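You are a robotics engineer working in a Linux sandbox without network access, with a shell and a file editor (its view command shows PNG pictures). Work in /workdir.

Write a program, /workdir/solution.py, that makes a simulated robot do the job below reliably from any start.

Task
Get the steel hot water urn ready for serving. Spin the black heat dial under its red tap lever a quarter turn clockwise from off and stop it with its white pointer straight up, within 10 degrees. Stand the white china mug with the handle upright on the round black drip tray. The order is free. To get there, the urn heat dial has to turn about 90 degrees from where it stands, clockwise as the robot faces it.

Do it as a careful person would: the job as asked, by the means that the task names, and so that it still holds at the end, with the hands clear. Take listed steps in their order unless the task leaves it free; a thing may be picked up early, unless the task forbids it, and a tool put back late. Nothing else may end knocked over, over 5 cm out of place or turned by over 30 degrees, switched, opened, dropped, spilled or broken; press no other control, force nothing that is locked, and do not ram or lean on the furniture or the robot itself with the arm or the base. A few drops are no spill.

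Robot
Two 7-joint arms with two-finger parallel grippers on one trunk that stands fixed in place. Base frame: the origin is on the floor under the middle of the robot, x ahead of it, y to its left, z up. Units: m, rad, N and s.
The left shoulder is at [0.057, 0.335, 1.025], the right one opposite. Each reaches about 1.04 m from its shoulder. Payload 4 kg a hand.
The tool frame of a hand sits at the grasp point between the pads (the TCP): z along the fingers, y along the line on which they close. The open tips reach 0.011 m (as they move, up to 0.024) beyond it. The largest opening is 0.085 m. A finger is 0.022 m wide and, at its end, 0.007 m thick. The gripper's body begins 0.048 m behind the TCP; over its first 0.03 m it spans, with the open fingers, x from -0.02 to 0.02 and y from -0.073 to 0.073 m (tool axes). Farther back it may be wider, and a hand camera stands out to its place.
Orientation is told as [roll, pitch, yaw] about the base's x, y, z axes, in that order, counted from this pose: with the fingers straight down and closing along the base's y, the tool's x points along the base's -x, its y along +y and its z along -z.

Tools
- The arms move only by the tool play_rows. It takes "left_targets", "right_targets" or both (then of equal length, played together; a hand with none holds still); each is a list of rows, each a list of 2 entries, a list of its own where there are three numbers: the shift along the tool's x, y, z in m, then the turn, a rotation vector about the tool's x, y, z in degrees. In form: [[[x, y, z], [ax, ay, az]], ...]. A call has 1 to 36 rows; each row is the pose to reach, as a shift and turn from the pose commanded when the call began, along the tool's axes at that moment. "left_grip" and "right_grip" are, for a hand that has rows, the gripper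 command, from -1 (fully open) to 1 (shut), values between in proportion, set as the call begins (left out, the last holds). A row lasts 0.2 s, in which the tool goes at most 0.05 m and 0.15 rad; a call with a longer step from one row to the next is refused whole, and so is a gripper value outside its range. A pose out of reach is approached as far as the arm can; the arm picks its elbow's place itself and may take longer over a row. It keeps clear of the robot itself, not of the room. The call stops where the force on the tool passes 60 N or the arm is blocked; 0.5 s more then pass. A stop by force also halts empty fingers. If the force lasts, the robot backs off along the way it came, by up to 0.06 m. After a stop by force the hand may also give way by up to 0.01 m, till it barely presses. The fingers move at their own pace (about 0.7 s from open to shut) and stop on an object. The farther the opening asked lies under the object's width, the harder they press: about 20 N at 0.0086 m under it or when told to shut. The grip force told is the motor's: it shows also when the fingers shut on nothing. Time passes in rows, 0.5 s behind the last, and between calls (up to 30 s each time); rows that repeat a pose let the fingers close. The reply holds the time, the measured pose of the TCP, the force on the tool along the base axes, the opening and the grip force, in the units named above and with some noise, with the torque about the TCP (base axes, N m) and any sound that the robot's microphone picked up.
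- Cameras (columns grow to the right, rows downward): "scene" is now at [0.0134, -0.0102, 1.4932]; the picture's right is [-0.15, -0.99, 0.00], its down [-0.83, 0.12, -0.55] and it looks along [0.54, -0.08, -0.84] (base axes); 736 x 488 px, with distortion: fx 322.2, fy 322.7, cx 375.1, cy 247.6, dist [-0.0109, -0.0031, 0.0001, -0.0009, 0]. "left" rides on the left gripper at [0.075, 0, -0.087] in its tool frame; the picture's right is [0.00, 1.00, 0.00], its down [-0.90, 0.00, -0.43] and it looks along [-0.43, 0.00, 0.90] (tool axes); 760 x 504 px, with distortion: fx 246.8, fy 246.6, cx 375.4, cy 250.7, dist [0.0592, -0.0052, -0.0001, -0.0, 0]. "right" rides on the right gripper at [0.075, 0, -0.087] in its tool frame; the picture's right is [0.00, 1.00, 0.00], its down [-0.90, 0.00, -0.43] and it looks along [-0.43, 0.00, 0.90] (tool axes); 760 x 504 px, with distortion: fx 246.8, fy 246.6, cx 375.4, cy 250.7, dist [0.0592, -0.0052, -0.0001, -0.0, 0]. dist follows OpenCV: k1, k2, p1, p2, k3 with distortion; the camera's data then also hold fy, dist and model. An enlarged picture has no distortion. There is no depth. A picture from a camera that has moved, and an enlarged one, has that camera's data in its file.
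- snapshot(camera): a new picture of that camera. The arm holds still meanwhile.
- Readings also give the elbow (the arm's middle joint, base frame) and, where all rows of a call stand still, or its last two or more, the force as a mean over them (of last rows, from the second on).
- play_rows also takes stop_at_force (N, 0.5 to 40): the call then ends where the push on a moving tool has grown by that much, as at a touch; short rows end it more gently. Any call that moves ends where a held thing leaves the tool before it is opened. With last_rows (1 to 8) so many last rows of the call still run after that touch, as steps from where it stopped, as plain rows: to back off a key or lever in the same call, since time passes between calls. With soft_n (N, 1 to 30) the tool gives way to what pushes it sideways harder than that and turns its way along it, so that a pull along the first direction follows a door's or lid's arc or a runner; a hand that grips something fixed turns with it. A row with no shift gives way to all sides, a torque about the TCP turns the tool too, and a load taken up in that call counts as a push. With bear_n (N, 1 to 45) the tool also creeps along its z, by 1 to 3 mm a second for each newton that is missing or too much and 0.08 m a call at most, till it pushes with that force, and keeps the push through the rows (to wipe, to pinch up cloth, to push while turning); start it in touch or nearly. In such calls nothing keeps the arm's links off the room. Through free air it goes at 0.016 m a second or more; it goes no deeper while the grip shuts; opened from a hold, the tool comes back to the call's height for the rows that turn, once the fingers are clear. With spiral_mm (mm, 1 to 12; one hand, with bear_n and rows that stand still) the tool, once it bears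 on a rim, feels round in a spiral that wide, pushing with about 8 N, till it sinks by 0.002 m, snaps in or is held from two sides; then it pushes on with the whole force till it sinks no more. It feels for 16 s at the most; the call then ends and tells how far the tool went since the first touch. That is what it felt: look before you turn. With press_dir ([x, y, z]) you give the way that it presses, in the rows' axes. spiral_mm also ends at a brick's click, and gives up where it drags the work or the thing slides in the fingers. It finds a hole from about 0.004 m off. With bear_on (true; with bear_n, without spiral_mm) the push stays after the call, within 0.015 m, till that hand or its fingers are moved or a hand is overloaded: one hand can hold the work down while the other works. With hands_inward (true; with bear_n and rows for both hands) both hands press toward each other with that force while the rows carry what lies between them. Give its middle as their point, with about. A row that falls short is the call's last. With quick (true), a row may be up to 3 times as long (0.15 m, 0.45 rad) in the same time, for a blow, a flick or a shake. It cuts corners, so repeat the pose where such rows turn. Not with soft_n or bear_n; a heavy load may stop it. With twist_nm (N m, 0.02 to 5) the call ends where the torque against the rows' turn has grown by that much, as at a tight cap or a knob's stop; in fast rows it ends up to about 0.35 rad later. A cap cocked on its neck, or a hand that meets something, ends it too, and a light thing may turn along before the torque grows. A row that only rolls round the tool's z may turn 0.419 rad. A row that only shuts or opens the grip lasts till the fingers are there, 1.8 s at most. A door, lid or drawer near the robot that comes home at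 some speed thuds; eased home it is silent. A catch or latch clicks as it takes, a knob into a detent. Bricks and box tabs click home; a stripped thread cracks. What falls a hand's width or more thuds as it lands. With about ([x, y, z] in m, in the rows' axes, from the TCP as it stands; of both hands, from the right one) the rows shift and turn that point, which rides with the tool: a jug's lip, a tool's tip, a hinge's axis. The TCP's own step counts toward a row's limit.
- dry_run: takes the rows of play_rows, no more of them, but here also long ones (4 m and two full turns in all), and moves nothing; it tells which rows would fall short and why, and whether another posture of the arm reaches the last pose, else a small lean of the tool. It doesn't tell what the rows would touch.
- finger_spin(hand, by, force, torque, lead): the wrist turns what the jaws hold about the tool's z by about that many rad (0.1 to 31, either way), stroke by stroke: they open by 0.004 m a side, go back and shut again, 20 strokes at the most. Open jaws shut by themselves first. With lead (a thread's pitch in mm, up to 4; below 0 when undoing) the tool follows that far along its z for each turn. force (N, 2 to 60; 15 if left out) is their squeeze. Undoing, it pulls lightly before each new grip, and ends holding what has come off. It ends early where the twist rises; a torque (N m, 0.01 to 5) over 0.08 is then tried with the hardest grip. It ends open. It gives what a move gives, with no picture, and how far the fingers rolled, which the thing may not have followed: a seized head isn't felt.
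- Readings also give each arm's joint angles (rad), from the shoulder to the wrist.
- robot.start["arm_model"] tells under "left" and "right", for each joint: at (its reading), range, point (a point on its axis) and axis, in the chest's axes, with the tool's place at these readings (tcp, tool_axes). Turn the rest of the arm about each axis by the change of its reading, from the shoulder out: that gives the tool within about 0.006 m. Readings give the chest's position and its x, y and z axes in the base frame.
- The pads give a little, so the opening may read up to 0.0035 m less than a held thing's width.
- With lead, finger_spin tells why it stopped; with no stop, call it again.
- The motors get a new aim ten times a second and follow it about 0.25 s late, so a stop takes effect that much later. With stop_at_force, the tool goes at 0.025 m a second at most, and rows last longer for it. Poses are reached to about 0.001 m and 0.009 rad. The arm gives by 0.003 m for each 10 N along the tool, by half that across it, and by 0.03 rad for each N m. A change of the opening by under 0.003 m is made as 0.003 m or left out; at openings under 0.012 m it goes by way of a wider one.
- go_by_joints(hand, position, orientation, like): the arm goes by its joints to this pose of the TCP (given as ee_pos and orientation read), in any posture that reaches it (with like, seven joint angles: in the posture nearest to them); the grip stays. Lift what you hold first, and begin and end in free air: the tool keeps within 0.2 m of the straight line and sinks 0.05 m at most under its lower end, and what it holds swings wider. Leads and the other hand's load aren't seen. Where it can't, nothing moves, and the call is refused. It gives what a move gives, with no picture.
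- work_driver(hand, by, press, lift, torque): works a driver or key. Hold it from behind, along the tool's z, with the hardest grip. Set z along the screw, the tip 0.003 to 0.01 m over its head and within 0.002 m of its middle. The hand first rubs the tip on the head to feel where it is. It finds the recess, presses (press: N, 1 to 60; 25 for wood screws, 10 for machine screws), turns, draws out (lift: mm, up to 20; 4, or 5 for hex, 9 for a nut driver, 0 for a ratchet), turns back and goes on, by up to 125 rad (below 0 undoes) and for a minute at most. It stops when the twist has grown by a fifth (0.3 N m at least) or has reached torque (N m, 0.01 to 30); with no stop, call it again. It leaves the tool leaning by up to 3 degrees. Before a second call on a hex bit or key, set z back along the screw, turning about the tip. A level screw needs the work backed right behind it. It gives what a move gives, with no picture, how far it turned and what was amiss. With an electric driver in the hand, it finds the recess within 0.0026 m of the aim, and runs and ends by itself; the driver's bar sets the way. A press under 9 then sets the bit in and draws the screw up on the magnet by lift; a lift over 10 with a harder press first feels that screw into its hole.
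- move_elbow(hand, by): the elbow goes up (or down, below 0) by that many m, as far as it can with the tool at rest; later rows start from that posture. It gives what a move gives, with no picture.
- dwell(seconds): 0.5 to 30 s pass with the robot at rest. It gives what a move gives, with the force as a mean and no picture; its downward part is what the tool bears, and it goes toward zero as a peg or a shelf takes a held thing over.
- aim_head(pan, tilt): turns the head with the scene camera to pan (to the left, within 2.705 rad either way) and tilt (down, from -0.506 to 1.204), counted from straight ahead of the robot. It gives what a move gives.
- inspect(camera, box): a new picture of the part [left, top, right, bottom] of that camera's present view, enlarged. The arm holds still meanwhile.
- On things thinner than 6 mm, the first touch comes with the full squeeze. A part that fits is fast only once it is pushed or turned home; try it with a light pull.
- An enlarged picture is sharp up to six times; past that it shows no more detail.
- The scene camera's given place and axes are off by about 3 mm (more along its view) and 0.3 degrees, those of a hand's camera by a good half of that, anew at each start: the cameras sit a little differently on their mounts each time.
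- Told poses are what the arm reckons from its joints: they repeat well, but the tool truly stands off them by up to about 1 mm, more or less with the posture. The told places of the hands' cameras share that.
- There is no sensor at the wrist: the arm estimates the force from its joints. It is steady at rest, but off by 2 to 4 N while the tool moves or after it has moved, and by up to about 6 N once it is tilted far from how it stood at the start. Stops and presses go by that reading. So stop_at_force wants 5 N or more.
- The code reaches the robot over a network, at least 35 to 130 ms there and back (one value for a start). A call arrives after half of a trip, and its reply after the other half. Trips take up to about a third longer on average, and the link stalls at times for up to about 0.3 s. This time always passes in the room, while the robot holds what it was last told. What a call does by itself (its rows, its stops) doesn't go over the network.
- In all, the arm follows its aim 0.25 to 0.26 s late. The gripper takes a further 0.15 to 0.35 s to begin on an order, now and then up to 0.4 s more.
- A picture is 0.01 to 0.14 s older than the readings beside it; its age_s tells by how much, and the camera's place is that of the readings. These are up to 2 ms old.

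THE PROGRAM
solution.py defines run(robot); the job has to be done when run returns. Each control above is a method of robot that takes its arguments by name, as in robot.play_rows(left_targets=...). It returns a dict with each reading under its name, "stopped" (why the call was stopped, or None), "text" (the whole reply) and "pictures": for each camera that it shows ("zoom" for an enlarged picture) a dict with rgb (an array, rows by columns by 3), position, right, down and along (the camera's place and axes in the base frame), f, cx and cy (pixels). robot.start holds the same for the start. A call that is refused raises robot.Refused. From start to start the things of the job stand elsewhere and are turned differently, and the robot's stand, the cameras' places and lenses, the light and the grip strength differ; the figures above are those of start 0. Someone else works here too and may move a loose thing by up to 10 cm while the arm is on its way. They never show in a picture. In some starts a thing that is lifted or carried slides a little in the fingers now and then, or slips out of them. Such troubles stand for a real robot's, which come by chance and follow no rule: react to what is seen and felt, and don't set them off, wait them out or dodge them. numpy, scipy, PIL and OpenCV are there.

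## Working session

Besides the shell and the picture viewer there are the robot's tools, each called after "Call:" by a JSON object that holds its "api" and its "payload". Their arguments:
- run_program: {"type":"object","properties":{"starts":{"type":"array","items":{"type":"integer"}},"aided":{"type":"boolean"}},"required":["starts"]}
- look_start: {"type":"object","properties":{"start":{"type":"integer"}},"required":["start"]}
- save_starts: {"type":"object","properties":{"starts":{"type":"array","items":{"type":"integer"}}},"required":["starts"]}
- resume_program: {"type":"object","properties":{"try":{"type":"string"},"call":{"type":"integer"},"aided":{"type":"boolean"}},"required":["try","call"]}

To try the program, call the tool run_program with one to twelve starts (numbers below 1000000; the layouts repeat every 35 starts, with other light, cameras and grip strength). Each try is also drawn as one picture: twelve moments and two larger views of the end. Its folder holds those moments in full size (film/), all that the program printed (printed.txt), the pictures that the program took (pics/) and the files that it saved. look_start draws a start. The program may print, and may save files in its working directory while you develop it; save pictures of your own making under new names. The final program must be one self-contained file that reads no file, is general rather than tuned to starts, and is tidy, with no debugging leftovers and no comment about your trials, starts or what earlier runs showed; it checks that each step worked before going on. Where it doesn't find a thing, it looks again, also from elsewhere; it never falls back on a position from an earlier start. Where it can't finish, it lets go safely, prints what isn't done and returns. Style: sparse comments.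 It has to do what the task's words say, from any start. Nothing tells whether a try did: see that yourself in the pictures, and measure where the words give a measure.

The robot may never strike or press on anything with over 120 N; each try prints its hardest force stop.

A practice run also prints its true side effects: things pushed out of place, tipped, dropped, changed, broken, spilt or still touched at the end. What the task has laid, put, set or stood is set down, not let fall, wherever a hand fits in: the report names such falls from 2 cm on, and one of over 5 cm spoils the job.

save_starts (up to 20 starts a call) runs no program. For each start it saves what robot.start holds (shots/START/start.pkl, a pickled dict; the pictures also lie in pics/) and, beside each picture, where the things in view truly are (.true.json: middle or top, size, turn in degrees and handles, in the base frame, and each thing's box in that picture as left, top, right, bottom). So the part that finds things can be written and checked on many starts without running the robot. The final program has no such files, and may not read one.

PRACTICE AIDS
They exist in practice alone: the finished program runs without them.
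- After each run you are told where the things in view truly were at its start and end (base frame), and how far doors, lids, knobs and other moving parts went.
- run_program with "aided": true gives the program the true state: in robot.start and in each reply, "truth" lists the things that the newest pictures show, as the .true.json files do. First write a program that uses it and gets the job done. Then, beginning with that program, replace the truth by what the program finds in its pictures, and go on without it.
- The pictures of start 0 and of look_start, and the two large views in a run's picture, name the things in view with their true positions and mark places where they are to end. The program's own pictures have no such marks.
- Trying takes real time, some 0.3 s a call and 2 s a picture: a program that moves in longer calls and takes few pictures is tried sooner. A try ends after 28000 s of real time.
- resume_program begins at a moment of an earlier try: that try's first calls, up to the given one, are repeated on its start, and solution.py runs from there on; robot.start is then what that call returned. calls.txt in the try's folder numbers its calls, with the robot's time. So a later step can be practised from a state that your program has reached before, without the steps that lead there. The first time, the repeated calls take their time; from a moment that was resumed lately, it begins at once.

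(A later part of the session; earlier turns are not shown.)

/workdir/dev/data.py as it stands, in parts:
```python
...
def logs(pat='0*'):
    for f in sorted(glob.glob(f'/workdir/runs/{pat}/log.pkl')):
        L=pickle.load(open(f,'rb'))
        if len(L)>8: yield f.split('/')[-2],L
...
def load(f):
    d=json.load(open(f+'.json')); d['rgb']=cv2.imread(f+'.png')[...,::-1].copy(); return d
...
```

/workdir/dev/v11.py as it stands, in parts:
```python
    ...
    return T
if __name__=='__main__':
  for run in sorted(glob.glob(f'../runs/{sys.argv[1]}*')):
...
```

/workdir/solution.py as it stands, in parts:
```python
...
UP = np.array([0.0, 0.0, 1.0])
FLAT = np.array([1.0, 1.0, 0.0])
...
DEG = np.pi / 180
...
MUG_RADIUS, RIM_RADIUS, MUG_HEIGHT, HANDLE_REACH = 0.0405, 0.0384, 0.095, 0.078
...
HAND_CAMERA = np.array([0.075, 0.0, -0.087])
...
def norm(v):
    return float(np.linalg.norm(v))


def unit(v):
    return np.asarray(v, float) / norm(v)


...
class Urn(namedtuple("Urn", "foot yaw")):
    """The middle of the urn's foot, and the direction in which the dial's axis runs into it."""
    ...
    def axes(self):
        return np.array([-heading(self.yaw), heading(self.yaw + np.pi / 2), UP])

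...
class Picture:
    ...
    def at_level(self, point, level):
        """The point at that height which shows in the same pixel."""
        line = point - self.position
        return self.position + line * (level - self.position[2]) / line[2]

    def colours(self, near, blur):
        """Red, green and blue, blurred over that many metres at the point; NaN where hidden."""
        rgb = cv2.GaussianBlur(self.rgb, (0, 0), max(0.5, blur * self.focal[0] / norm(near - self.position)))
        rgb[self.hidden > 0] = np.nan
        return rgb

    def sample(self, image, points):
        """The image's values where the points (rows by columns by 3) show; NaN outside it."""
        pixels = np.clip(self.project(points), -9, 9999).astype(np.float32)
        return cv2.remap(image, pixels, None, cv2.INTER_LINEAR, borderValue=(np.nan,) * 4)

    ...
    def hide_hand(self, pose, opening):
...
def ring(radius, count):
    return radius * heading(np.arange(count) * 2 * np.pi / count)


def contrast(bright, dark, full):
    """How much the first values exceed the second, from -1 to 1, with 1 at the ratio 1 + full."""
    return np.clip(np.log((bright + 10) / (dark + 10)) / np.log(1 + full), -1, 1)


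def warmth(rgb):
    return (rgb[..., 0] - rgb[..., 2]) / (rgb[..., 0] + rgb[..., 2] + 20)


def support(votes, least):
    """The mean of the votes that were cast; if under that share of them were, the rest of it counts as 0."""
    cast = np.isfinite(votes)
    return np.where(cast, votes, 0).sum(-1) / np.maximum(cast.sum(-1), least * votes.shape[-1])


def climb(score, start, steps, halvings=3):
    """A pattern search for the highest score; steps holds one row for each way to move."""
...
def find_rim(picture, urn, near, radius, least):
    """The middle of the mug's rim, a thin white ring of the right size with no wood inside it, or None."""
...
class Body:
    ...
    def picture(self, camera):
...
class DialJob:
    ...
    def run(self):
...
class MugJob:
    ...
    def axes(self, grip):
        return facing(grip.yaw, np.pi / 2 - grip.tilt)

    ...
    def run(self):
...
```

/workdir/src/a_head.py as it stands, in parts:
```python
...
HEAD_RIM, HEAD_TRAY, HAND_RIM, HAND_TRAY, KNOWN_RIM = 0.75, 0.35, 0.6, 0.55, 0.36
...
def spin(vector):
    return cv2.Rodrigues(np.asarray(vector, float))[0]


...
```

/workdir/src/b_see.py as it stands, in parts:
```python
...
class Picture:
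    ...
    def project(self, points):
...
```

Call:
{"api": "run_program", "payload": {"starts": [211,246,281,35001,70036,700001,514,4242,31337,86420,555555,808080]}}

```text
start 211: the program ran to its end; ended at 180 s after 98 calls; force stops 0; side effects: none; picture: runs/020_start211/film.png
truly, at the start (base frame, m): urn heat dial middle [0.431, -0.559, 0.768], turned to 0.0 degrees (shut 0.0, open 180.0); mug middle [0.549, -0.255, 0.757], turned 40.0 degrees; urn drip grid top [0.35, -0.438, 0.728], turned 115.0 degrees; urn tap lever middle [0.4, -0.545, 0.908], turned to 0.0 degrees (shut 0.0, open 60.0); drip tray middle [0.35, -0.43, 0.719], turned 180.0 degrees; urn lid middle [0.562, -0.62, 1.071], turned -115.0 degrees; hot water urn middle [0.536, -0.608, 0.877], turned -115.0 degrees; urn cord middle [0.287, -0.735, 0.618]
truly, at the end (base frame, m): urn heat dial middle [0.431, -0.559, 0.768], turned to 91.0 degrees (shut 0.0, open 180.0); mug middle [0.364, -0.423, 0.775], turned 27.0 degrees; urn drip grid top [0.35, -0.438, 0.728], turned 115.0 degrees; urn tap lever middle [0.4, -0.545, 0.908], turned to 0.0 degrees (shut 0.0, open 60.0); drip tray middle [0.35, -0.43, 0.719], turned 180.0 degrees
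truly, parts that move: urn heat dial turns from 0 (shut) to 180 (open) degrees: 0 at the start, 0 to 91 on the way, 91 at the end; urn tap lever turns from 0 (shut) to 60 (open) degrees: 0 at the start, 0 to 0 on the way, 0 at the end; thermometer needle turns from -120 (shut) to 120 (open) degrees: -80 at the start, -80 to -60.6 on the way, -60.6 at the end
Done: the heat dial's pointer stands straight up
Done: the mug stands on the drip tray

start 246: the program ran to its end; ended at 185 s after 100 calls; force stops 0; side effects: none; picture: runs/020_start246/film.png
truly, at the start (base frame, m): urn heat dial middle [0.431, -0.559, 0.768], turned to 0.0 degrees (shut 0.0, open 180.0); mug middle [0.549, -0.255, 0.757], turned 40.0 degrees; urn drip grid top [0.35, -0.438, 0.728], turned 115.0 degrees; thermometer needle middle [0.437, -0.554, 0.986], turned to -80.0 degrees (shut -120.0, open 120.0); urn tap lever middle [0.4, -0.545, 0.908], turned to 0.0 degrees (shut 0.0, open 60.0); urn lid middle [0.562, -0.62, 1.071], turned -115.0 degrees; drip tray middle [0.35, -0.43, 0.719], turned 180.0 degrees; hot water urn middle [0.536, -0.608, 0.877], turned -115.0 degrees
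truly, at the end (base frame, m): urn heat dial middle [0.43, -0.559, 0.768], turned to 90.3 degrees (shut 0.0, open 180.0); mug middle [0.364, -0.423, 0.775], turned 26.0 degrees; urn drip grid top [0.35, -0.438, 0.728], turned 115.0 degrees; urn tap lever middle [0.4, -0.545, 0.908], turned to 0.0 degrees (shut 0.0, open 60.0); drip tray middle [0.35, -0.43, 0.719], turned 180.0 degrees
truly, parts that move: urn heat dial turns from 0 (shut) to 180 (open) degrees: 0 at the start, 0 to 90.6 on the way, 90.3 at the end; thermometer needle turns from -120 (shut) to 120 (open) degrees: -80 at the start, -80 to -60 on the way, -60 at the end; urn tap lever turns from 0 (shut) to 60 (open) degrees: 0 at the start, 0 to 0 on the way, 0 at the end
Done: the heat dial's pointer stands straight up
Done: the mug stands on the drip tray

start 281: the program ran to its end; ended at 176 s after 95 calls; force stops 0; side effects: none; picture: runs/020_start281/film.png
truly, at the start (base frame, m): urn heat dial middle [0.431, -0.559, 0.768], turned to 0.0 degrees (shut 0.0, open 180.0); mug middle [0.549, -0.255, 0.757], turned 40.0 degrees; urn drip grid top [0.35, -0.438, 0.728], turned 115.0 degrees; thermometer needle middle [0.437, -0.554, 0.986], turned to -80.0 degrees (shut -120.0, open 120.0); urn tap lever middle [0.4, -0.545, 0.908], turned to 0.0 degrees (shut 0.0, open 60.0); urn lid middle [0.562, -0.62, 1.071], turned -115.0 degrees; drip tray middle [0.35, -0.43, 0.719], turned 180.0 degrees; hot water urn middle [0.536, -0.608, 0.877], turned -115.0 degrees
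truly, at the end (base frame, m): urn heat dial middle [0.431, -0.559, 0.768], turned to 90.7 degrees (shut 0.0, open 180.0); mug middle [0.363, -0.427, 0.775], turned 27.0 degrees; urn drip grid top [0.35, -0.438, 0.728], turned 115.0 degrees; urn tap lever middle [0.4, -0.545, 0.908], turned to 0.0 degrees (shut 0.0, open 60.0); drip tray middle [0.35, -0.43, 0.719], turned 180.0 degrees
truly, parts that move: urn heat dial turns from 0 (shut) to 180 (open) degrees: 0 at the start, 0 to 90.7 on the way, 90.7 at the end; thermometer needle turns from -120 (shut) to 120 (open) degrees: -80 at the start, -80 to -60.9 on the way, -60.9 at the end; urn tap lever turns from 0 (shut) to 60 (open) degrees: 0 at the start, 0 to 0 on the way, 0 at the end
Done: the heat dial's pointer stands straight up
Done: the mug stands on the drip tray

start 35001: the program ran to its end; ended at 223 s after 118 calls; force stops 0; side effects: none; picture: runs/020_start35001/film.png
truly, at the start (base frame, m): urn heat dial middle [0.431, -0.559, 0.768], turned to 0.0 degrees (shut 0.0, open 180.0); mug middle [0.549, -0.254, 0.757], turned 40.0 degrees; urn drip grid top [0.35, -0.438, 0.728], turned 115.0 degrees; thermometer needle middle [0.438, -0.553, 0.986], turned to -80.0 degrees (shut -120.0, open 120.0); urn tap lever middle [0.401, -0.545, 0.908], turned to 0.0 degrees (shut 0.0, open 60.0); urn lid middle [0.562, -0.62, 1.071], turned -115.0 degrees; drip tray middle [0.35, -0.43, 0.719], turned -180.0 degrees; hot water urn middle [0.536, -0.608, 0.877], turned -115.0 degrees
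truly, at the end (base frame, m): urn heat dial middle [0.431, -0.559, 0.768], turned to 91.2 degrees (shut 0.0, open 180.0); mug middle [0.365, -0.428, 0.775], turned 19.0 degrees; urn drip grid top [0.35, -0.438, 0.728], turned 115.0 degrees; urn tap lever middle [0.401, -0.545, 0.908], turned to 0.0 degrees (shut 0.0, open 60.0); drip tray middle [0.35, -0.43, 0.719], turned 180.0 degrees
truly, parts that move: urn heat dial turns from 0 (shut) to 180 (open) degrees: 0 at the start, 0 to 91.2 on the way, 91.2 at the end; thermometer needle turns from -120 (shut) to 120 (open) degrees: -80 at the start, -80 to -52.2 on the way, -52.2 at the end; urn tap lever turns from 0 (shut) to 60 (open) degrees: 0 at the start, 0 to 0 on the way, 0 at the end
Trouble: the mug slid in the fingers and needs a fresh grip
Done: the heat dial's pointer stands straight up
Done: the mug stands on the drip tray

start 70036: the program ran to its end; ended at 177 s after 93 calls; force stops 0; side effects: none; picture: runs/020_start70036/film.png
truly, at the start (base frame, m): urn heat dial middle [0.431, -0.559, 0.768], turned to 0.0 degrees (shut 0.0, open 180.0); mug middle [0.549, -0.255, 0.757], turned 40.0 degrees; urn drip grid top [0.35, -0.438, 0.728], turned 115.0 degrees; urn tap lever middle [0.4, -0.545, 0.908], turned to 0.0 degrees (shut 0.0, open 60.0); urn lid middle [0.562, -0.62, 1.071], turned -115.0 degrees; drip tray middle [0.35, -0.43, 0.719], turned 180.0 degrees; hot water urn middle [0.536, -0.608, 0.877], turned -115.0 degrees; urn cord middle [0.287, -0.735, 0.618]
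truly, at the end (base frame, m): urn heat dial middle [0.431, -0.559, 0.768], turned to 90.4 degrees (shut 0.0, open 180.0); mug middle [0.364, -0.422, 0.775], turned 26.0 degrees; urn drip grid top [0.35, -0.438, 0.728], turned 115.0 degrees; urn tap lever middle [0.4, -0.545, 0.908], turned to 0.0 degrees (shut 0.0, open 60.0); drip tray middle [0.35, -0.43, 0.719], turned 180.0 degrees
truly, parts that move: urn heat dial turns from 0 (shut) to 180 (open) degrees: 0 at the start, 0 to 90.4 on the way, 90.4 at the end; urn tap lever turns from 0 (shut) to 60 (open) degrees: 0 at the start, 0 to 0 on the way, 0 at the end; thermometer needle turns from -120 (shut) to 120 (open) degrees: -80 at the start, -80 to -61.3 on the way, -61.3 at the end
Done: the heat dial's pointer stands straight up
Done: the mug stands on the drip tray

start 700001: the program ran to its end; ended at 235 s after 130 calls; force stops 0; side effects: none; picture: runs/020_start700001/film.png
truly, at the start (base frame, m): urn heat dial middle [0.431, -0.559, 0.768], turned to 0.0 degrees (shut 0.0, open 180.0); mug middle [0.549, -0.255, 0.757], turned 40.0 degrees; urn drip grid top [0.35, -0.438, 0.728], turned 115.0 degrees; urn tap lever middle [0.4, -0.545, 0.908], turned to 0.0 degrees (shut 0.0, open 60.0); drip tray middle [0.35, -0.43, 0.719], turned 180.0 degrees; urn lid middle [0.562, -0.62, 1.071], turned -115.0 degrees; hot water urn middle [0.536, -0.608, 0.877], turned -115.0 degrees
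truly, at the end (base frame, m): urn heat dial middle [0.431, -0.559, 0.768], turned to 90.0 degrees (shut 0.0, open 180.0); mug middle [0.364, -0.441, 0.775], turned -29.0 degrees; urn drip grid top [0.348, -0.439, 0.728], turned 112.0 degrees; urn tap lever middle [0.4, -0.545, 0.908], turned to 0.0 degrees (shut 0.0, open 60.0); drip tray middle [0.348, -0.431, 0.719], turned 177.0 degrees
truly, parts that move: urn heat dial turns from 0 (shut) to 180 (open) degrees: 0 at the start, 0 to 90 on the way, 90 at the end; urn tap lever turns from 0 (shut) to 60 (open) degrees: 0 at the start, 0 to 0 on the way, 0 at the end; thermometer needle turns from -120 (shut) to 120 (open) degrees: -80 at the start, -80 to -51.5 on the way, -51.5 at the end
Trouble: the mug did not end in the middle of the tray
Done: the heat dial's pointer stands straight up
Done: the mug stands on the drip tray

start 514: the program ran to its end; ended at 150 s after 83 calls; force stops 0; side effects: none; picture: runs/020_start514/film.png
truly, at the start (base frame, m): urn heat dial middle [0.735, -0.055, 0.768], turned to 0.0 degrees (shut 0.0, open 180.0); mug middle [0.56, 0.163, 0.757], turned -23.0 degrees; urn drip grid top [0.593, -0.027, 0.728], turned 160.0 degrees; urn tap lever middle [0.704, -0.066, 0.908], turned to 0.0 degrees (shut 0.0, open 60.0); thermometer needle middle [0.736, -0.046, 0.986], turned to -80.0 degrees (shut -120.0, open 120.0); drip tray middle [0.587, -0.021, 0.719], turned -135.0 degrees; urn lid middle [0.871, -0.005, 1.071], turned -70.0 degrees
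truly, at the end (base frame, m): urn heat dial middle [0.735, -0.055, 0.768], turned to 90.1 degrees (shut 0.0, open 180.0); mug middle [0.601, -0.032, 0.775], turned -36.0 degrees; urn drip grid top [0.593, -0.027, 0.728], turned 160.0 degrees
truly, parts that move: urn heat dial turns from 0 (shut) to 180 (open) degrees: 0 at the start, 0 to 90.1 on the way, 90.1 at the end; urn tap lever turns from 0 (shut) to 60 (open) degrees: 0 at the start, 0 to 0 on the way, 0 at the end; thermometer needle turns from -120 (shut) to 120 (open) degrees: -80 at the start, -80 to -70.6 on the way, -70.6 at the end
Done: the heat dial's pointer stands straight up
Done: the mug stands on the drip tray

start 4242: the program ran to its end; ended at 152 s after 81 calls; force stops 0; side effects: none; picture: runs/020_start4242/film.png
truly, at the start (base frame, m): urn heat dial middle [0.735, -0.055, 0.768], turned to 0.0 degrees (shut 0.0, open 180.0); mug middle [0.605, 0.173, 0.757], turned 12.0 degrees; urn drip grid top [0.593, -0.027, 0.728], turned 160.0 degrees; urn tap lever middle [0.704, -0.066, 0.908], turned to 0.0 degrees (shut 0.0, open 60.0); drip tray middle [0.587, -0.021, 0.719], turned -135.0 degrees; urn lid middle [0.871, -0.005, 1.071], turned -70.0 degrees
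truly, at the end (base frame, m): urn heat dial middle [0.735, -0.055, 0.768], turned to 90.6 degrees (shut 0.0, open 180.0); mug middle [0.605, -0.026, 0.775], turned -6.0 degrees; urn drip grid top [0.593, -0.027, 0.728], turned 160.0 degrees
truly, parts that move: urn heat dial turns from 0 (shut) to 180 (open) degrees: 0 at the start, 0 to 90.6 on the way, 90.6 at the end; urn tap lever turns from 0 (shut) to 60 (open) degrees: 0 at the start, 0 to 0 on the way, 0 at the end
Done: the heat dial's pointer stands straight up
Done: the mug stands on the drip tray

start 31337: the program ran to its end; ended at 160 s after 84 calls; force stops 0; side effects: none; picture: runs/020_start31337/film.png
truly, at the start (base frame, m): urn heat dial middle [0.735, -0.055, 0.768], turned to 0.0 degrees (shut 0.0, open 180.0); mug middle [0.705, 0.302, 0.757], turned 133.0 degrees; urn drip grid top [0.593, -0.027, 0.728], turned 160.0 degrees; urn tap lever middle [0.704, -0.066, 0.908], turned to 0.0 degrees (shut 0.0, open 60.0); drip tray middle [0.587, -0.021, 0.719], turned -135.0 degrees; urn lid middle [0.871, -0.005, 1.071], turned -70.0 degrees; hot water urn middle [0.844, -0.015, 0.877], turned -70.0 degrees
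truly, at the end (base frame, m): urn heat dial middle [0.735, -0.055, 0.768], turned to 90.5 degrees (shut 0.0, open 180.0); mug middle [0.59, -0.016, 0.775], turned 100.0 degrees
truly, parts that move: urn heat dial turns from 0 (shut) to 180 (open) degrees: 0 at the start, 0 to 90.5 on the way, 90.5 at the end; urn tap lever turns from 0 (shut) to 60 (open) degrees: 0 at the start, 0 to 0 on the way, 0 at the end
Done: the heat dial's pointer stands straight up
Done: the mug stands on the drip tray

start 86420: the program ran to its end; ended at 146 s after 81 calls; force stops 0; side effects: none; picture: runs/020_start86420/film.png
truly, at the start (base frame, m): urn heat dial middle [0.735, -0.126, 0.768], turned to 0.0 degrees (shut 0.0, open 180.0); mug middle [0.616, 0.178, 0.757], turned 137.0 degrees; urn drip grid top [0.593, -0.097, 0.728], turned 160.0 degrees; urn tap lever middle [0.704, -0.137, 0.908], turned to 0.0 degrees (shut 0.0, open 60.0); drip tray middle [0.587, -0.092, 0.719], turned -135.0 degrees; urn lid middle [0.871, -0.076, 1.071], turned -70.0 degrees; urn cord middle [0.758, -0.351, 0.618]; urn plug middle [0.699, -0.486, 0.62], turned -135.0 degrees; hot water urn middle [0.844, -0.086, 0.877], turned -70.0 degrees
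truly, at the end (base frame, m): urn heat dial middle [0.735, -0.126, 0.768], turned to 90.2 degrees (shut 0.0, open 180.0); mug middle [0.58, -0.079, 0.775], turned 117.0 degrees; urn drip grid top [0.593, -0.097, 0.728], turned 160.0 degrees
truly, parts that move: urn heat dial turns from 0 (shut) to 180 (open) degrees: 0 at the start, 0 to 90.2 on the way, 90.2 at the end; urn tap lever turns from 0 (shut) to 60 (open) degrees: 0 at the start, 0 to 0 on the way, 0 at the end
Done: the heat dial's pointer stands straight up
Done: the mug stands on the drip tray

start 555555: the program ran to its end; ended at 146 s after 83 calls; force stops 0; side effects: none; picture: runs/020_start555555/film.png
truly, at the start (base frame, m): urn heat dial middle [0.771, -0.02, 0.768], turned to 0.0 degrees (shut 0.0, open 180.0); mug middle [0.664, 0.295, 0.757], turned -137.0 degrees; urn drip grid top [0.628, 0.009, 0.728], turned 160.0 degrees; urn tap lever middle [0.739, -0.031, 0.908], turned to 0.0 degrees (shut 0.0, open 60.0); drip tray middle [0.622, 0.014, 0.719], turned -135.0 degrees; urn plug middle [0.734, -0.38, 0.62], turned -135.0 degrees; urn cord middle [0.794, -0.245, 0.618]; urn lid middle [0.907, 0.03, 1.071], turned -70.0 degrees
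truly, at the end (base frame, m): urn heat dial middle [0.771, -0.02, 0.768], turned to 89.6 degrees (shut 0.0, open 180.0); mug middle [0.61, 0.01, 0.775], turned -167.0 degrees; urn drip grid top [0.628, 0.009, 0.728], turned 160.0 degrees
truly, parts that move: urn heat dial turns from 0 (shut) to 180 (open) degrees: 0 at the start, 0 to 89.6 on the way, 89.6 at the end; urn tap lever turns from 0 (shut) to 60 (open) degrees: 0 at the start, 0 to 0 on the way, 0 at the end
Done: the heat dial's pointer stands straight up
Done: the mug stands on the drip tray

start 808080: the program ran to its end; ended at 197 s after 113 calls; force stops 0; side effects: none; picture: runs/020_start808080/film.png
truly, at the start (base frame, m): urn heat dial middle [0.771, -0.02, 0.768], turned to 0.0 degrees (shut 0.0, open 180.0); mug middle [0.664, 0.295, 0.757], turned -137.0 degrees; urn drip grid top [0.628, 0.009, 0.728], turned 160.0 degrees; urn tap lever middle [0.739, -0.031, 0.908], turned to 0.0 degrees (shut 0.0, open 60.0); thermometer needle middle [0.772, -0.011, 0.986], turned to -80.0 degrees (shut -120.0, open 120.0); drip tray middle [0.622, 0.014, 0.719], turned -135.0 degrees; urn lid middle [0.907, 0.03, 1.071], turned -70.0 degrees
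truly, at the end (base frame, m): urn heat dial middle [0.771, -0.02, 0.768], turned to 89.7 degrees (shut 0.0, open 180.0); mug middle [0.62, 0.003, 0.775], turned -150.0 degrees; urn drip grid top [0.628, 0.009, 0.728], turned 160.0 degrees
truly, parts that move: urn heat dial turns from 0 (shut) to 180 (open) degrees: 0 at the start, 0 to 89.7 on the way, 89.7 at the end; urn tap lever turns from 0 (shut) to 60 (open) degrees: 0 at the start, 0 to 0 on the way, 0 at the end; thermometer needle turns from -120 (shut) to 120 (open) degrees: -80 at the start, -80 to -71.4 on the way, -71.4 at the end
Trouble: the mug slid in the fingers and needs a fresh grip
Done: the heat dial's pointer stands straight up
Done: the mug stands on the drip tray
```

```bash
cd /workdir && md5sum solution.py && grep -H Trouble runs/01[5-8]_*/printed.txt runs/020_*/printed.txt && grep -nE "truth|open\(|trace\.txt|pickle" solution.py; python3 - <<'EOF'
import numpy as np, glob, os
from PIL import Image, ImageDraw
A,F,H,I=(0.587,-0.021),(0.622,0.014),(0.587,-0.092),(0.35,-0.43)
rows={211:(0.364,-0.423,27,I),246:(0.364,-0.423,26,I),281:(0.363,-0.427,27,I),35001:(0.365,-0.428,19,I),70036:(0.364,-0.422,26,I),
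700001:(0.364,-0.441,-29,(0.348,-0.431)),514:(0.601,-0.032,-36,A),4242:(0.605,-0.026,-6,A),31337:(0.59,-0.016,100,A),86420:(0.58,-0.079,117,H),
555555:(0.61,0.01,-167,F),808080:(0.62,0.003,-150,F)}
print({s: round(1000*float(np.linalg.norm(np.array([x,y]) - 0.019*np.array([np.cos(np.radians(a)),np.sin(np.radians(a))]) - t)),1) for s,(x,y,a,t) in rows.items()})
W,H=260,175
sheet = Image.new("RGB",(W*6,H*2+200*2))
for k,d in enumerate(sorted(glob.glob("runs/020_*"))):
    im = Image.open(sorted(glob.glob(d+"/pics/*_zoom.png"))[-1]).convert("RGB"); im.thumbnail((W,H)); ImageDraw.Draw(im).text((4,4),d.split("start")[1],fill=(255,255,0))
    sheet.paste(im,(W*(k%6),H*(k//6)))
files = sorted(glob.glob("runs/020_start700001/pics/*.png"))
names=[os.path.basename(f)[:-4] for f in files]; print(names)
left=[f for f in files if "_left" in f and not os.path.basename(f).startswith("000")]
scenes=[f for f in files if "_scene" in f]
cut=[f for f in scenes if f>left[0]][0]
seq=[f for f in left if f<cut][-8:]+[f for f in files if "_zoom" in f and f>cut][1:2]+[f for f in left if f>cut][:3]
for k,f in enumerate(seq[:12]):
    im = Image.open(f).convert("RGB")
    if "left" in f: im = im.crop((160,80,600,410))
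    im.thumbnail((W,200)); ImageDraw.Draw(im).text((4,4),"700001 "+os.path.basename(f)[:-4],fill=(255,255,0))
    sheet.paste(im,(W*(k%6),2*H+200*(k//6)))
sheet.save("dev/ends3.png")
EOF
```

```text
2d77a7d049a0566f3b18f5fb64d8461d  solution.py
runs/015_start67/printed.txt:Trouble: the mug did not end in the middle of the tray
runs/018_start374/printed.txt:Trouble: the mug slid in the fingers and needs a fresh grip
runs/018_start999999/printed.txt:Trouble: the mug slid in the fingers and needs a fresh grip
runs/020_start35001/printed.txt:Trouble: the mug slid in the fingers and needs a fresh grip
runs/020_start700001/printed.txt:Trouble: the mug did not end in the middle of the tray
runs/020_start808080/printed.txt:Trouble: the mug slid in the fingers and needs a fresh grip
{211: 3.4, 246: 3.4, 281: 6.9, 35001: 5.1, 70036: 3.1, 700001: 1.0, 514: 1.4, 4242: 3.1, 31337: 15.1, 86420: 4.3, 555555: 6.5, 808080: 14.5}
['000_left', '000_right', '000_scene', '006_scene', '008_scene', '010_scene', '011_zoom', '012_zoom', '017_zoom', '019_zoom', '028_zoom', '035_zoom', '041_zoom', '047_zoom', '054_zoom', '060_zoom', '064_zoom', '069_scene', '071_scene', '073_scene', '074_zoom', '075_zoom', '080_left', '083_left', '085_left', '087_left', '090_left', '092_left', '094_left', '096_left', '099_left', '100_zoom', '109_scene', '111_scene', '113_scene', '114_zoom', '115_zoom', '116_scene', '118_scene', '120_scene', '121_zoom', '122_zoom', '127_left', '129_left', '131_left', '134_left', '135_zoom', '137_left', '138_zoom', '140_left', '141_zoom', '150_scene', '152_scene', '154_scene', '155_zoom', '156_zoom']
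```

View /workdir/dev/ends3.png

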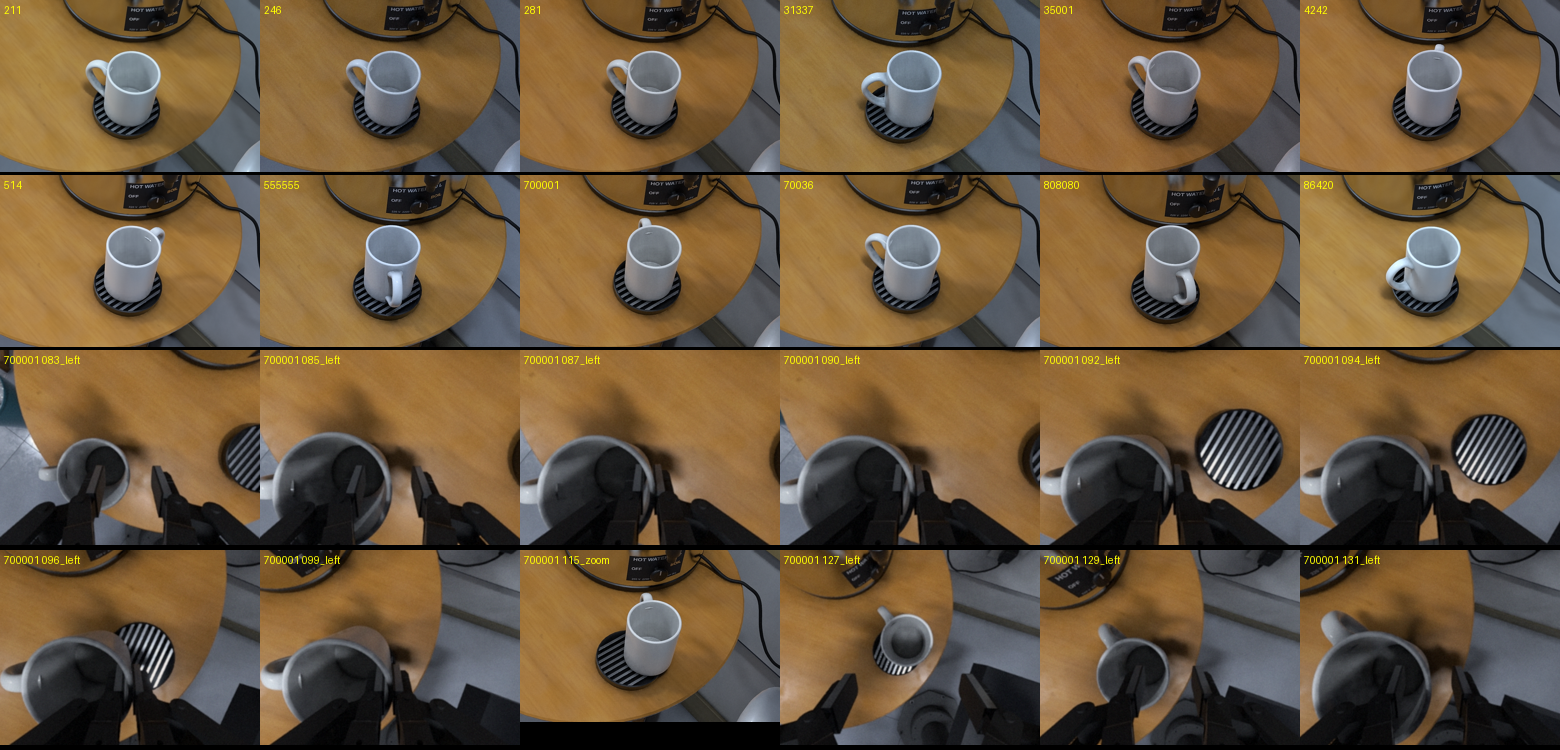

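```bash
cd /workdir && cat > dev/lean.py <<'EOF'
import sys, glob, os, json, pickle, numpy as np
sys.path.insert(0, "/workdir"); sys.dont_write_bytecode = True
from PIL import Image
from itertools import product
import solution as S
from solution import *
def pic(f):
    d = json.load(open(f.replace(".png", ".json"))); d["rgb"] = np.array(Image.open(f).convert("RGB"))
    return S.Picture(d)
def tool(p, C):
    T = p.axes.T @ C
    return p.position - T @ HAND_CAMERA, T
def held_series(run):
    """Lists of (name, picture, pose) from the shutting of the fingers on."""
    files = sorted(glob.glob(run + "/pics/*.png")); series, cur, prev = [], None, None
    for f in files:
        n = os.path.basename(f)[:-4]
        if n.startswith("000"): continue
        if "scene" in n: cur = prev = None
        if not n.endswith(("left", "right")): continue
        hand = n.split("_")[1]
        p0 = pic(f"{run}/pics/000_{hand}.png")
        C = np.array([[0,1,0],[-0.9015,0,-0.4328],[-0.4328,0,0.9015]])
        p = pic(f); pose = tool(p, C)
        if cur is None and prev is not None and norm(prev - p.position) < 0.004 and pose[0][2] < 0.805:
            cur = []; series.append(cur)
        if cur is not None:
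            p.hide_hand(pose, 0.005); cur.append((n, p, pose))
        prev = p.position
    return series

def find_held_rim(picture, near, hinge):
    rgb = picture.colours(near, 0.0007)
    white, bare = rgb.min(-1), np.clip((0.3 - warmth(rgb)) / 0.1, 0, 1)
    ahead = np.cross(hinge, UP)
    def score(guesses, count=72, gap=0.0042, full=0.4):
        lean, way = guesses[:, 3:, None], ring(1, count)
        ways = way[:, :1] * hinge + way[:, 1:2] * (ahead * np.cos(lean) - UP * np.sin(lean))
        inner, mid, outer = (guesses[:, None, :3] + ways * (RIM_RADIUS + k * gap) for k in (-1, 0, 1))
        top = picture.sample(white, mid)
        ridge = contrast(top, picture.sample(white, inner), full) + contrast(top, picture.sample(white, outer), full)
        return support(ridge / 2 * picture.sample(bare, inner), 0.5)
    steps = np.array([[*ahead * 0.002, 0], [*UP * 0.002, 0], [0, 0, 0, 4 * DEG], [*hinge * 0.001, 0]])
    guesses = np.r_[near, 0] + np.array(list(product(range(-10, 11), range(-12, 5), range(-9, 10)))) @ steps[:3]
    guess, value = climb(score, guesses[np.argmax(score(guesses, 32, 0.0055))], steps / 2, 1)
    guess, _ = climb(lambda g: score(g, gap=0.003, full=3), guess, steps / 4)
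    return guess[:3], guess[3], value

def do(run):
    urn = Urn(np.array([9., 9, 0.71]), 0.0); lines = []
    for ser in held_series(run):
        n, p, pose = ser[0]
        z = 0.805 if pose[0][2] < 0.783 else 0.8235
        rim = find_rim(p, urn, np.r_[pose[0][:2], z], 0.06, 0.2)
        if rim is None: lines.append("norim"); continue
        off = pose[1].T @ (p.at_level(rim, z) - pose[0]); out = []
        for n, p, pose in ser:
            rim, lean, v = find_held_rim(p, pose[0] + pose[1] @ off, unit(pose[1][:, 1] * FLAT))
            o = pose[1].T @ (rim - pose[0])
            if not out: first = o
            d = pose[1] @ (o - first); off = o
            out.append(f"{lean/DEG:.0f}/{-d[2]*1000:.0f}/{v:.1f}".replace("0.", "."))
        lines.append(" ".join(out))
    return run.split("start")[1] + ": " + " | ".join(lines)
if __name__ == "__main__":
    from multiprocessing import Pool
    runs = sorted(r for a in sys.argv[1:] for r in glob.glob("/workdir/runs/" + a))
    for line in Pool(4).imap(do, runs): print(line, flush=True)
EOF
time python3 dev/lean.py '015_*' '020_*'
```

```text
141: 3/-0/.9 2/2/.9 7/6/1.0 7/6/1.0 9/8/1.0 9/8/1.0
60: 1/-0/.8 -1/3/.9 -1/3/.9 -1/3/.9 -1/3/.9 -1/3/.9
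62: 2/-0/.6 -0/3/.7 -0/2/.9 -0/2/.8 2/1/.8 3/-0/.8
63: 6/-0/.8 5/2/.8 3/7/.8 4/8/.8 6/6/.9 3/8/.9
65: 2/-0/.9 -2/4/1.0 2/4/.9 2/4/.9 5/3/1.0 4/3/1.0
66: 12/-0/.5 22/-1/.5 7/9/.7 1/15/.7 -3/18/.8 -3/18/.8
67: 7/-0/.9 6/4/1.0 6/6/1.0 2/8/1.0 3/8/1.0 6/10/.9 8/7/.9
69: 7/-0/.7 2/4/.8 -1/8/.9 -2/8/.8 -0/8/.8 -1/8/.8
70: 5/-0/.8 5/1/.8 3/4/.9 -0/7/.9 3/6/.9 2/6/.9
72: 1/-0/.7 -2/3/.8 -3/3/.8 -3/3/.8 -2/4/.9 -2/4/.8
73: 7/-0/.8 3/5/.8 -0/8/.9 -1/10/.9 -3/13/.9 -3/13/.9
75: 4/-0/.7 2/2/.8 0/4/.9 0/4/.8 0/5/.8 0/5/.8
211: 1/-0/.8 -1/3/.9 -0/3/.9 -0/3/.9 -1/3/1.0 -0/3/1.0
246: 5/-0/.9 4/1/.9 4/1/.9 -2/5/.9 -2/5/1.0 -2/6/1.0
281: 3/-0/.8 -2/4/.8 -1/4/.9 -1/4/.9 -1/5/1.0 -1/5/.9
31337: 2/-0/.7 1/1/.8 -1/4/.9 -1/4/.9 2/1/.9 8/1/.8
35001: 4/-0/.8 4/1/.8 8/7/.9 8/7/.9 | 6/-0/.8 4/3/.9 -2/8/1.0 -3/7/1.0
4242: 1/-0/.7 -2/3/.8 -1/3/.9 -4/5/.8 -3/5/.8 -3/5/.8
514: 7/-0/.7 7/0/.7 8/0/.7 6/1/.7 9/1/.7 7/5/.6
555555: 7/-0/.8 5/4/.9 3/5/.9 4/6/.9 3/7/.9 3/7/.9
700001: 4/-0/.8 -2/5/.9 6/9/1.0 7/9/1.0 10/10/1.0 15/12/.9
70036: 3/-0/.8 2/1/.8 -0/4/.9 -3/6/.9 -3/6/1.0 -4/6/.9
808080: 3/-0/.9 1/3/.9 2/7/1.0 4/20/1.0 | 4/-0/.9 5/5/.9 3/7/.9 5/9/1.0
86420: 3/-0/.7 2/2/.7 2/2/.8 0/3/.8 2/2/.8 1/3/.8
real	0m19.707s
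user	0m31.005s
sys	0m5.011s
```

```bash
cd /workdir && cat > dev/lean2.py <<'EOF'
from lean import *
import cv2
def first(run):
    urn = Urn(np.array([9., 9, 0.71]), 0.0)
    ser = held_series(run)[0]; n, p, pose = ser[0]
    rim = p.at_level(find_rim(p, urn, np.r_[pose[0][:2], 0.805], 0.06, 0.2), 0.805)
    return ser, rim
if __name__ == "__main__":
    runs = sorted(glob.glob("/workdir/runs/01[5-8]_*") + glob.glob("/workdir/runs/020_*"))
    tot = 0; rs = np.arange(0.026, 0.038, 0.001); ds = np.arange(0.080, 0.097, 0.002)
    for run in runs[::3]:
        ser, rim = first(run); p = ser[0][1]
        light = p.colours(rim - UP * 0.09, 0.0007).mean(-1)
        m = np.zeros((len(ds), len(rs)))
        for i, d in enumerate(ds):
            for j, r in enumerate(rs):
                a, b = (p.sample(light, (rim - UP * d + ring(r + k, 90))[None]) for k in (-0.002, 0.002))
                m[i, j] = support(contrast(b, a, 0.4), 0.3)[0]
        tot = tot + m
    print(rs); print((tot / len(runs[::3])).round(2), ds)
    tiles = []
    for name in ("020_start700001", "015_start67", "015_start66", "020_start514"):
        ser, rim = first("/workdir/runs/" + name)
        for n, p, pose in (ser[0], ser[-1]):
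            c = p.project(ser[0][1].position * 0 + pose[0] + pose[1] @ (ser[0][2][1].T @ (rim - ser[0][2][0])))
            x, y = int(c[0]), int(c[1])
            t = cv2.getRectSubPix(p.rgb, (280, 280), (x, y - 15))
            t = np.clip(255 * (t / np.percentile(t, 99)) ** 0.7, 0, 255).astype(np.uint8)
            t = cv2.resize(t, (380, 380)); cv2.putText(t, name[9:] + " " + n, (4, 16), 0, 0.5, (255, 255, 0)); tiles.append(t)
    Image.fromarray(np.vstack([np.hstack(tiles[0::2]), np.hstack(tiles[1::2])])).save("/workdir/dev/floor.png")
EOF
cd dev && python3 lean2.py
```

```text
[0.026 0.027 0.028 0.029 0.03  0.031 0.032 0.033 0.034 0.035 0.036 0.037]
[[-0.5  -0.46 -0.3   0.01  0.32  0.48  0.49  0.44  0.36  0.25  0.12  0.01]
 [-0.44 -0.47 -0.43 -0.24  0.11  0.39  0.48  0.45  0.4   0.29  0.15  0.02]
 [-0.37 -0.42 -0.45 -0.4  -0.15  0.2   0.41  0.44  0.42  0.33  0.19  0.04]
 [-0.29 -0.35 -0.42 -0.44 -0.35 -0.06  0.25  0.4   0.41  0.35  0.23  0.08]
 [-0.23 -0.28 -0.35 -0.42 -0.42 -0.28  0.    0.26  0.36  0.34  0.25  0.12]
 [-0.18 -0.22 -0.29 -0.36 -0.41 -0.39 -0.23  0.05  0.25  0.3   0.25  0.14]
 [-0.15 -0.18 -0.23 -0.3  -0.37 -0.41 -0.35 -0.17  0.06  0.19  0.21  0.14]
 [-0.13 -0.14 -0.18 -0.24 -0.32 -0.38 -0.39 -0.31 -0.15  0.03  0.11  0.11]
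 [-0.12 -0.12 -0.15 -0.19 -0.27 -0.34 -0.38 -0.37 -0.3  -0.17 -0.03  0.03]] [0.08  0.082 0.084 0.086 0.088 0.09  0.092 0.094 0.096]
```

View /workdir/dev/floor.png

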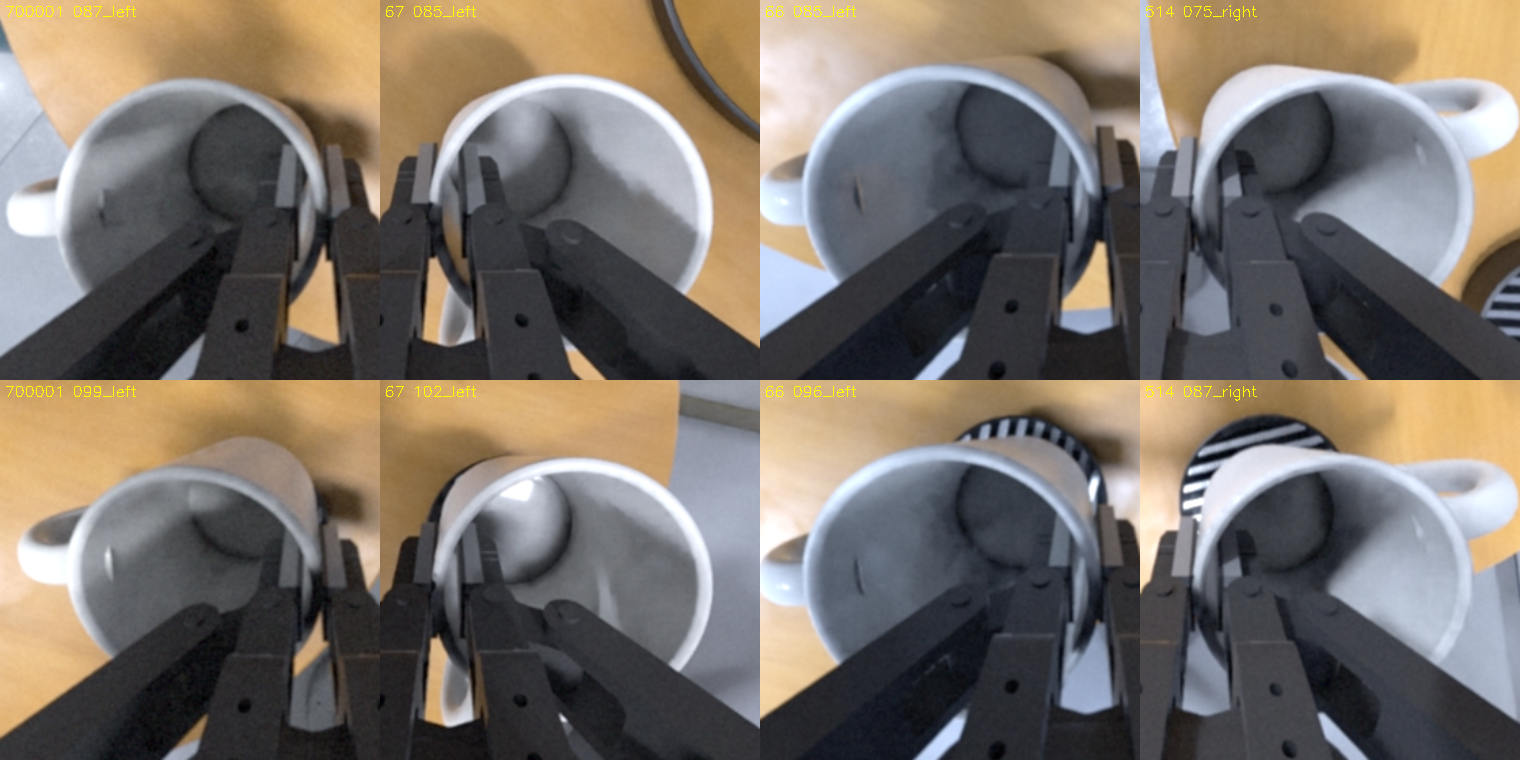

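```bash
cd /workdir && cat > dev/lean3.py <<'EOF'
from lean import *
FLOOR_RADIUS, FLOOR_DEPTH = 0.0322, 0.088

def find_lean(picture, rim, hinge):
    light = picture.colours(rim - UP * FLOOR_DEPTH, 0.0008).mean(-1)
    leans = np.arange(-36, 37) * DEG
    turns = np.array([spin(hinge * lean).T for lean in leans])
    crease = rim + (ring(FLOOR_RADIUS, 90) - UP * FLOOR_DEPTH) @ turns
    line, normal = picture.position - crease, turns[:, 2:]
    through = crease + line * (FLOOR_DEPTH / (line * normal).sum(-1))[..., None]
    crease[np.linalg.norm(through - rim, axis=-1) > RIM_RADIUS - 0.005] = np.nan
    values = []
    for aside in np.arange(-0.003, 0.0031, 0.001):
        inner, mid, outer = (picture.sample(light, crease + hinge * aside + ring(k, 90) @ turns) for k in (-0.003, 0, 0.003))
        values.append(support(contrast(np.minimum(inner, outer), mid, 0.15), 0.25))
    values = np.max(values, 0)
    k = np.argmax(values)
    return leans[k], values[k], values[np.abs(leans - leans[k]) > 6 * DEG].max()

def do(run):
    urn = Urn(np.array([9., 9, 0.71]), 0.0); lines = []; rec = []
    for ser in held_series(run):
        n, p, pose = ser[0]
        z = 0.805 if pose[0][2] < 0.783 else 0.8235
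        rim = find_rim(p, urn, np.r_[pose[0][:2], z], 0.06, 0.2)
        if rim is None: lines.append("norim"); continue
        off = pose[1].T @ (p.at_level(rim, z) - pose[0]); out = []; err = None
        for n, p, pose in ser:
            near = pose[0] + pose[1] @ off
            rim = find_rim(p, urn, near, 0.02, KNOWN_RIM)
            if err is None: err = 0 if rim is None else rim[2] - near[2]
            rim = near if rim is None else p.at_level(rim, rim[2] - err)
            off = pose[1].T @ (rim - pose[0])
            lean, v, second = find_lean(p, rim, pose[1][:, 1])
            out.append(f"{lean/DEG:.0f}"); rec.append((v, second))
        lines.append(" ".join(out))
    rec = np.array(rec or [(9, 0)])
    return run.split("start")[1] + ": " + " | ".join(lines) + f"  [{rec[:,0].min():.2f} {rec[:,1].max():.2f}]"
if __name__ == "__main__":
    from multiprocessing import Pool
    runs = sorted(r for a in sys.argv[1:] for r in glob.glob("/workdir/runs/" + a))
    for line in Pool(4).imap(do, runs): print(line, flush=True)
EOF
cd dev && python3 lean3.py '013_*' '01[5-8]_*' '020_*' 2>&1 | grep -v Warn
```

```text
12: -3 -3 -3 -3 -3 -4  [0.38 0.09]
16: -34 -2 10 9 9 7  [0.00 0.01]
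19: -2 -2 -2 -2 -2 -33  [0.01 0.00]
23: -35 22 22 22 22 21  [0.01 0.01]
24: -4 -3 -36 34 -32 -36  [0.00 0.02]
6: -3 -3 -3 -3 -3 -3  [0.64 0.05]
141: 3 3 11 7 6 7  [0.37 0.01]
60: -3 -3 -2 -36 10 -36  [0.00 0.07]
62: -3 -3 -3 -2 15 -36  [0.00 0.04]
63: -2 -2 0 0 0 0  [0.62 0.00]
65: -2 -2 4 4 3 3  [0.10 0.00]
66: -1 0 0 -1 1 1  [0.44 0.03]
67: 0 2 2 3 3 6 6  [0.32 0.00]
69: 21 0 -1 -1 -1 -1  [0.01 0.01]
70: -1 -36 -36 -36 -36 2  [0.00 0.02]
72: -2 -2 27 26 -36 26  [0.00 0.03]
73: -36 0 0 0 1 1  [0.01 0.00]
75: -3 -3 -2 -2 11 -36  [0.00 0.02]
1003: -36 -1 22 23 21  [0.05 0.08]
111: -3 -3 27 27 9 26  [0.01 0.06]
123456: -2 -2 -1 -2 -1 0  [0.57 0.09]
145: -2 -2 -2 -2 -2 -2  [0.65 0.01]
156: -2 -2 2 2 29 3  [0.00 0.04]
186: -1 -1 -1 -1 -2 4  [0.48 0.02]
2017: -4 -4 -36 -32 -36 33  [0.00 0.06]
222: -2 -2 -3 -2 13 -36  [0.00 0.09]
226: 25 -2 -2 -2 -36 -32  [0.00 0.04]
30011: -3 -2 -1 -1 30 -25  [0.00 0.00]
45678: -2 -2 -2 -34 32 -24  [0.01 0.10]
77777: -3 -3 -2 -2 -2 -2  [0.62 0.00]
354: -3 -4 27 -3 27 -36  [0.00 0.08]
358: -3 -3 -3 -3 -3 -3 -3  [0.37 0.04]
359: 2 1 -30 -36 -30 -29  [0.00 0.00]
360: -3 -3 -4 32 -5 -36  [0.00 0.00]
363: 0 -1 -1 -1 0 0  [0.79 0.04]
364: -2 -1 -2 -2 -33 -32  [0.00 0.04]
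365: -3 -4 -36 -36 23 -36  [0.00 0.03]
367: -3 0 0 2 2 2  [0.61 0.07]
368: -2 -3 -1 -1 -1 -36  [0.00 0.01]
369: -1 -1 0 0 0 0  [0.71 0.01]
370: -2 -2 -1 -22 -30 -22  [0.00 0.00]
371: -2 -2 1 26 5 26  [0.06 0.05]
176: -3 -1 -1 -18 28 -36  [0.00 0.06]
250033: -2 -2 -1 -1 -1 -21  [0.13 0.04]
374: -3 2 | -3 -3 -36 -31 -36 36 34  [0.00 0.04]
376: -1 -1 -1 -1 0 -2  [0.38 0.09]
379: -2 -2 -2 -2 -24 -25  [0.04 0.05]
383: -2 -1 -1 -1 -1 1  [0.33 0.13]
5606: -3 -3 -2 -1 -1 -36  [0.00 0.04]
612345: -2 -2 -1 -1 0 -1  [0.41 0.05]
7001: 4 3 3 0 0 0  [0.53 0.05]
8416: 25 -2 5 4 -35 27  [0.00 0.02]
9132: -2 -2 -3 -3 -3 -3  [0.44 0.05]
999999: -3 -1 4 | -2 -1 -3 -23  [0.10 0.06]
211: -3 -1 -36 -36 -36 -20  [0.00 0.03]
246: -2 -2 -3 -3 -2 -36  [0.00 0.00]
281: -2 0 0 0 0 1  [0.09 0.09]
31337: -2 -2 -3 -2 -3 3  [0.59 0.03]
35001: -2 -2 6 6 | 0 -1 -1 -1  [0.19 0.06]
4242: -3 -3 -3 -3 -2 -1  [0.09 0.03]
514: -33 -3 -2 -1 0 -36  [0.00 0.01]
555555: -2 -1 -1 -1 -36 -36  [0.00 0.00]
700001: -2 -1 35 6 28 -12  [0.01 0.07]
70036: -3 -2 -19 -36 -36 -36  [0.00 0.00]
808080: -2 -2 3 5 | -1 3 -33 -36  [0.00 0.07]
86420: -3 -2 -1 -1 -1 -36  [0.00 0.03]
```

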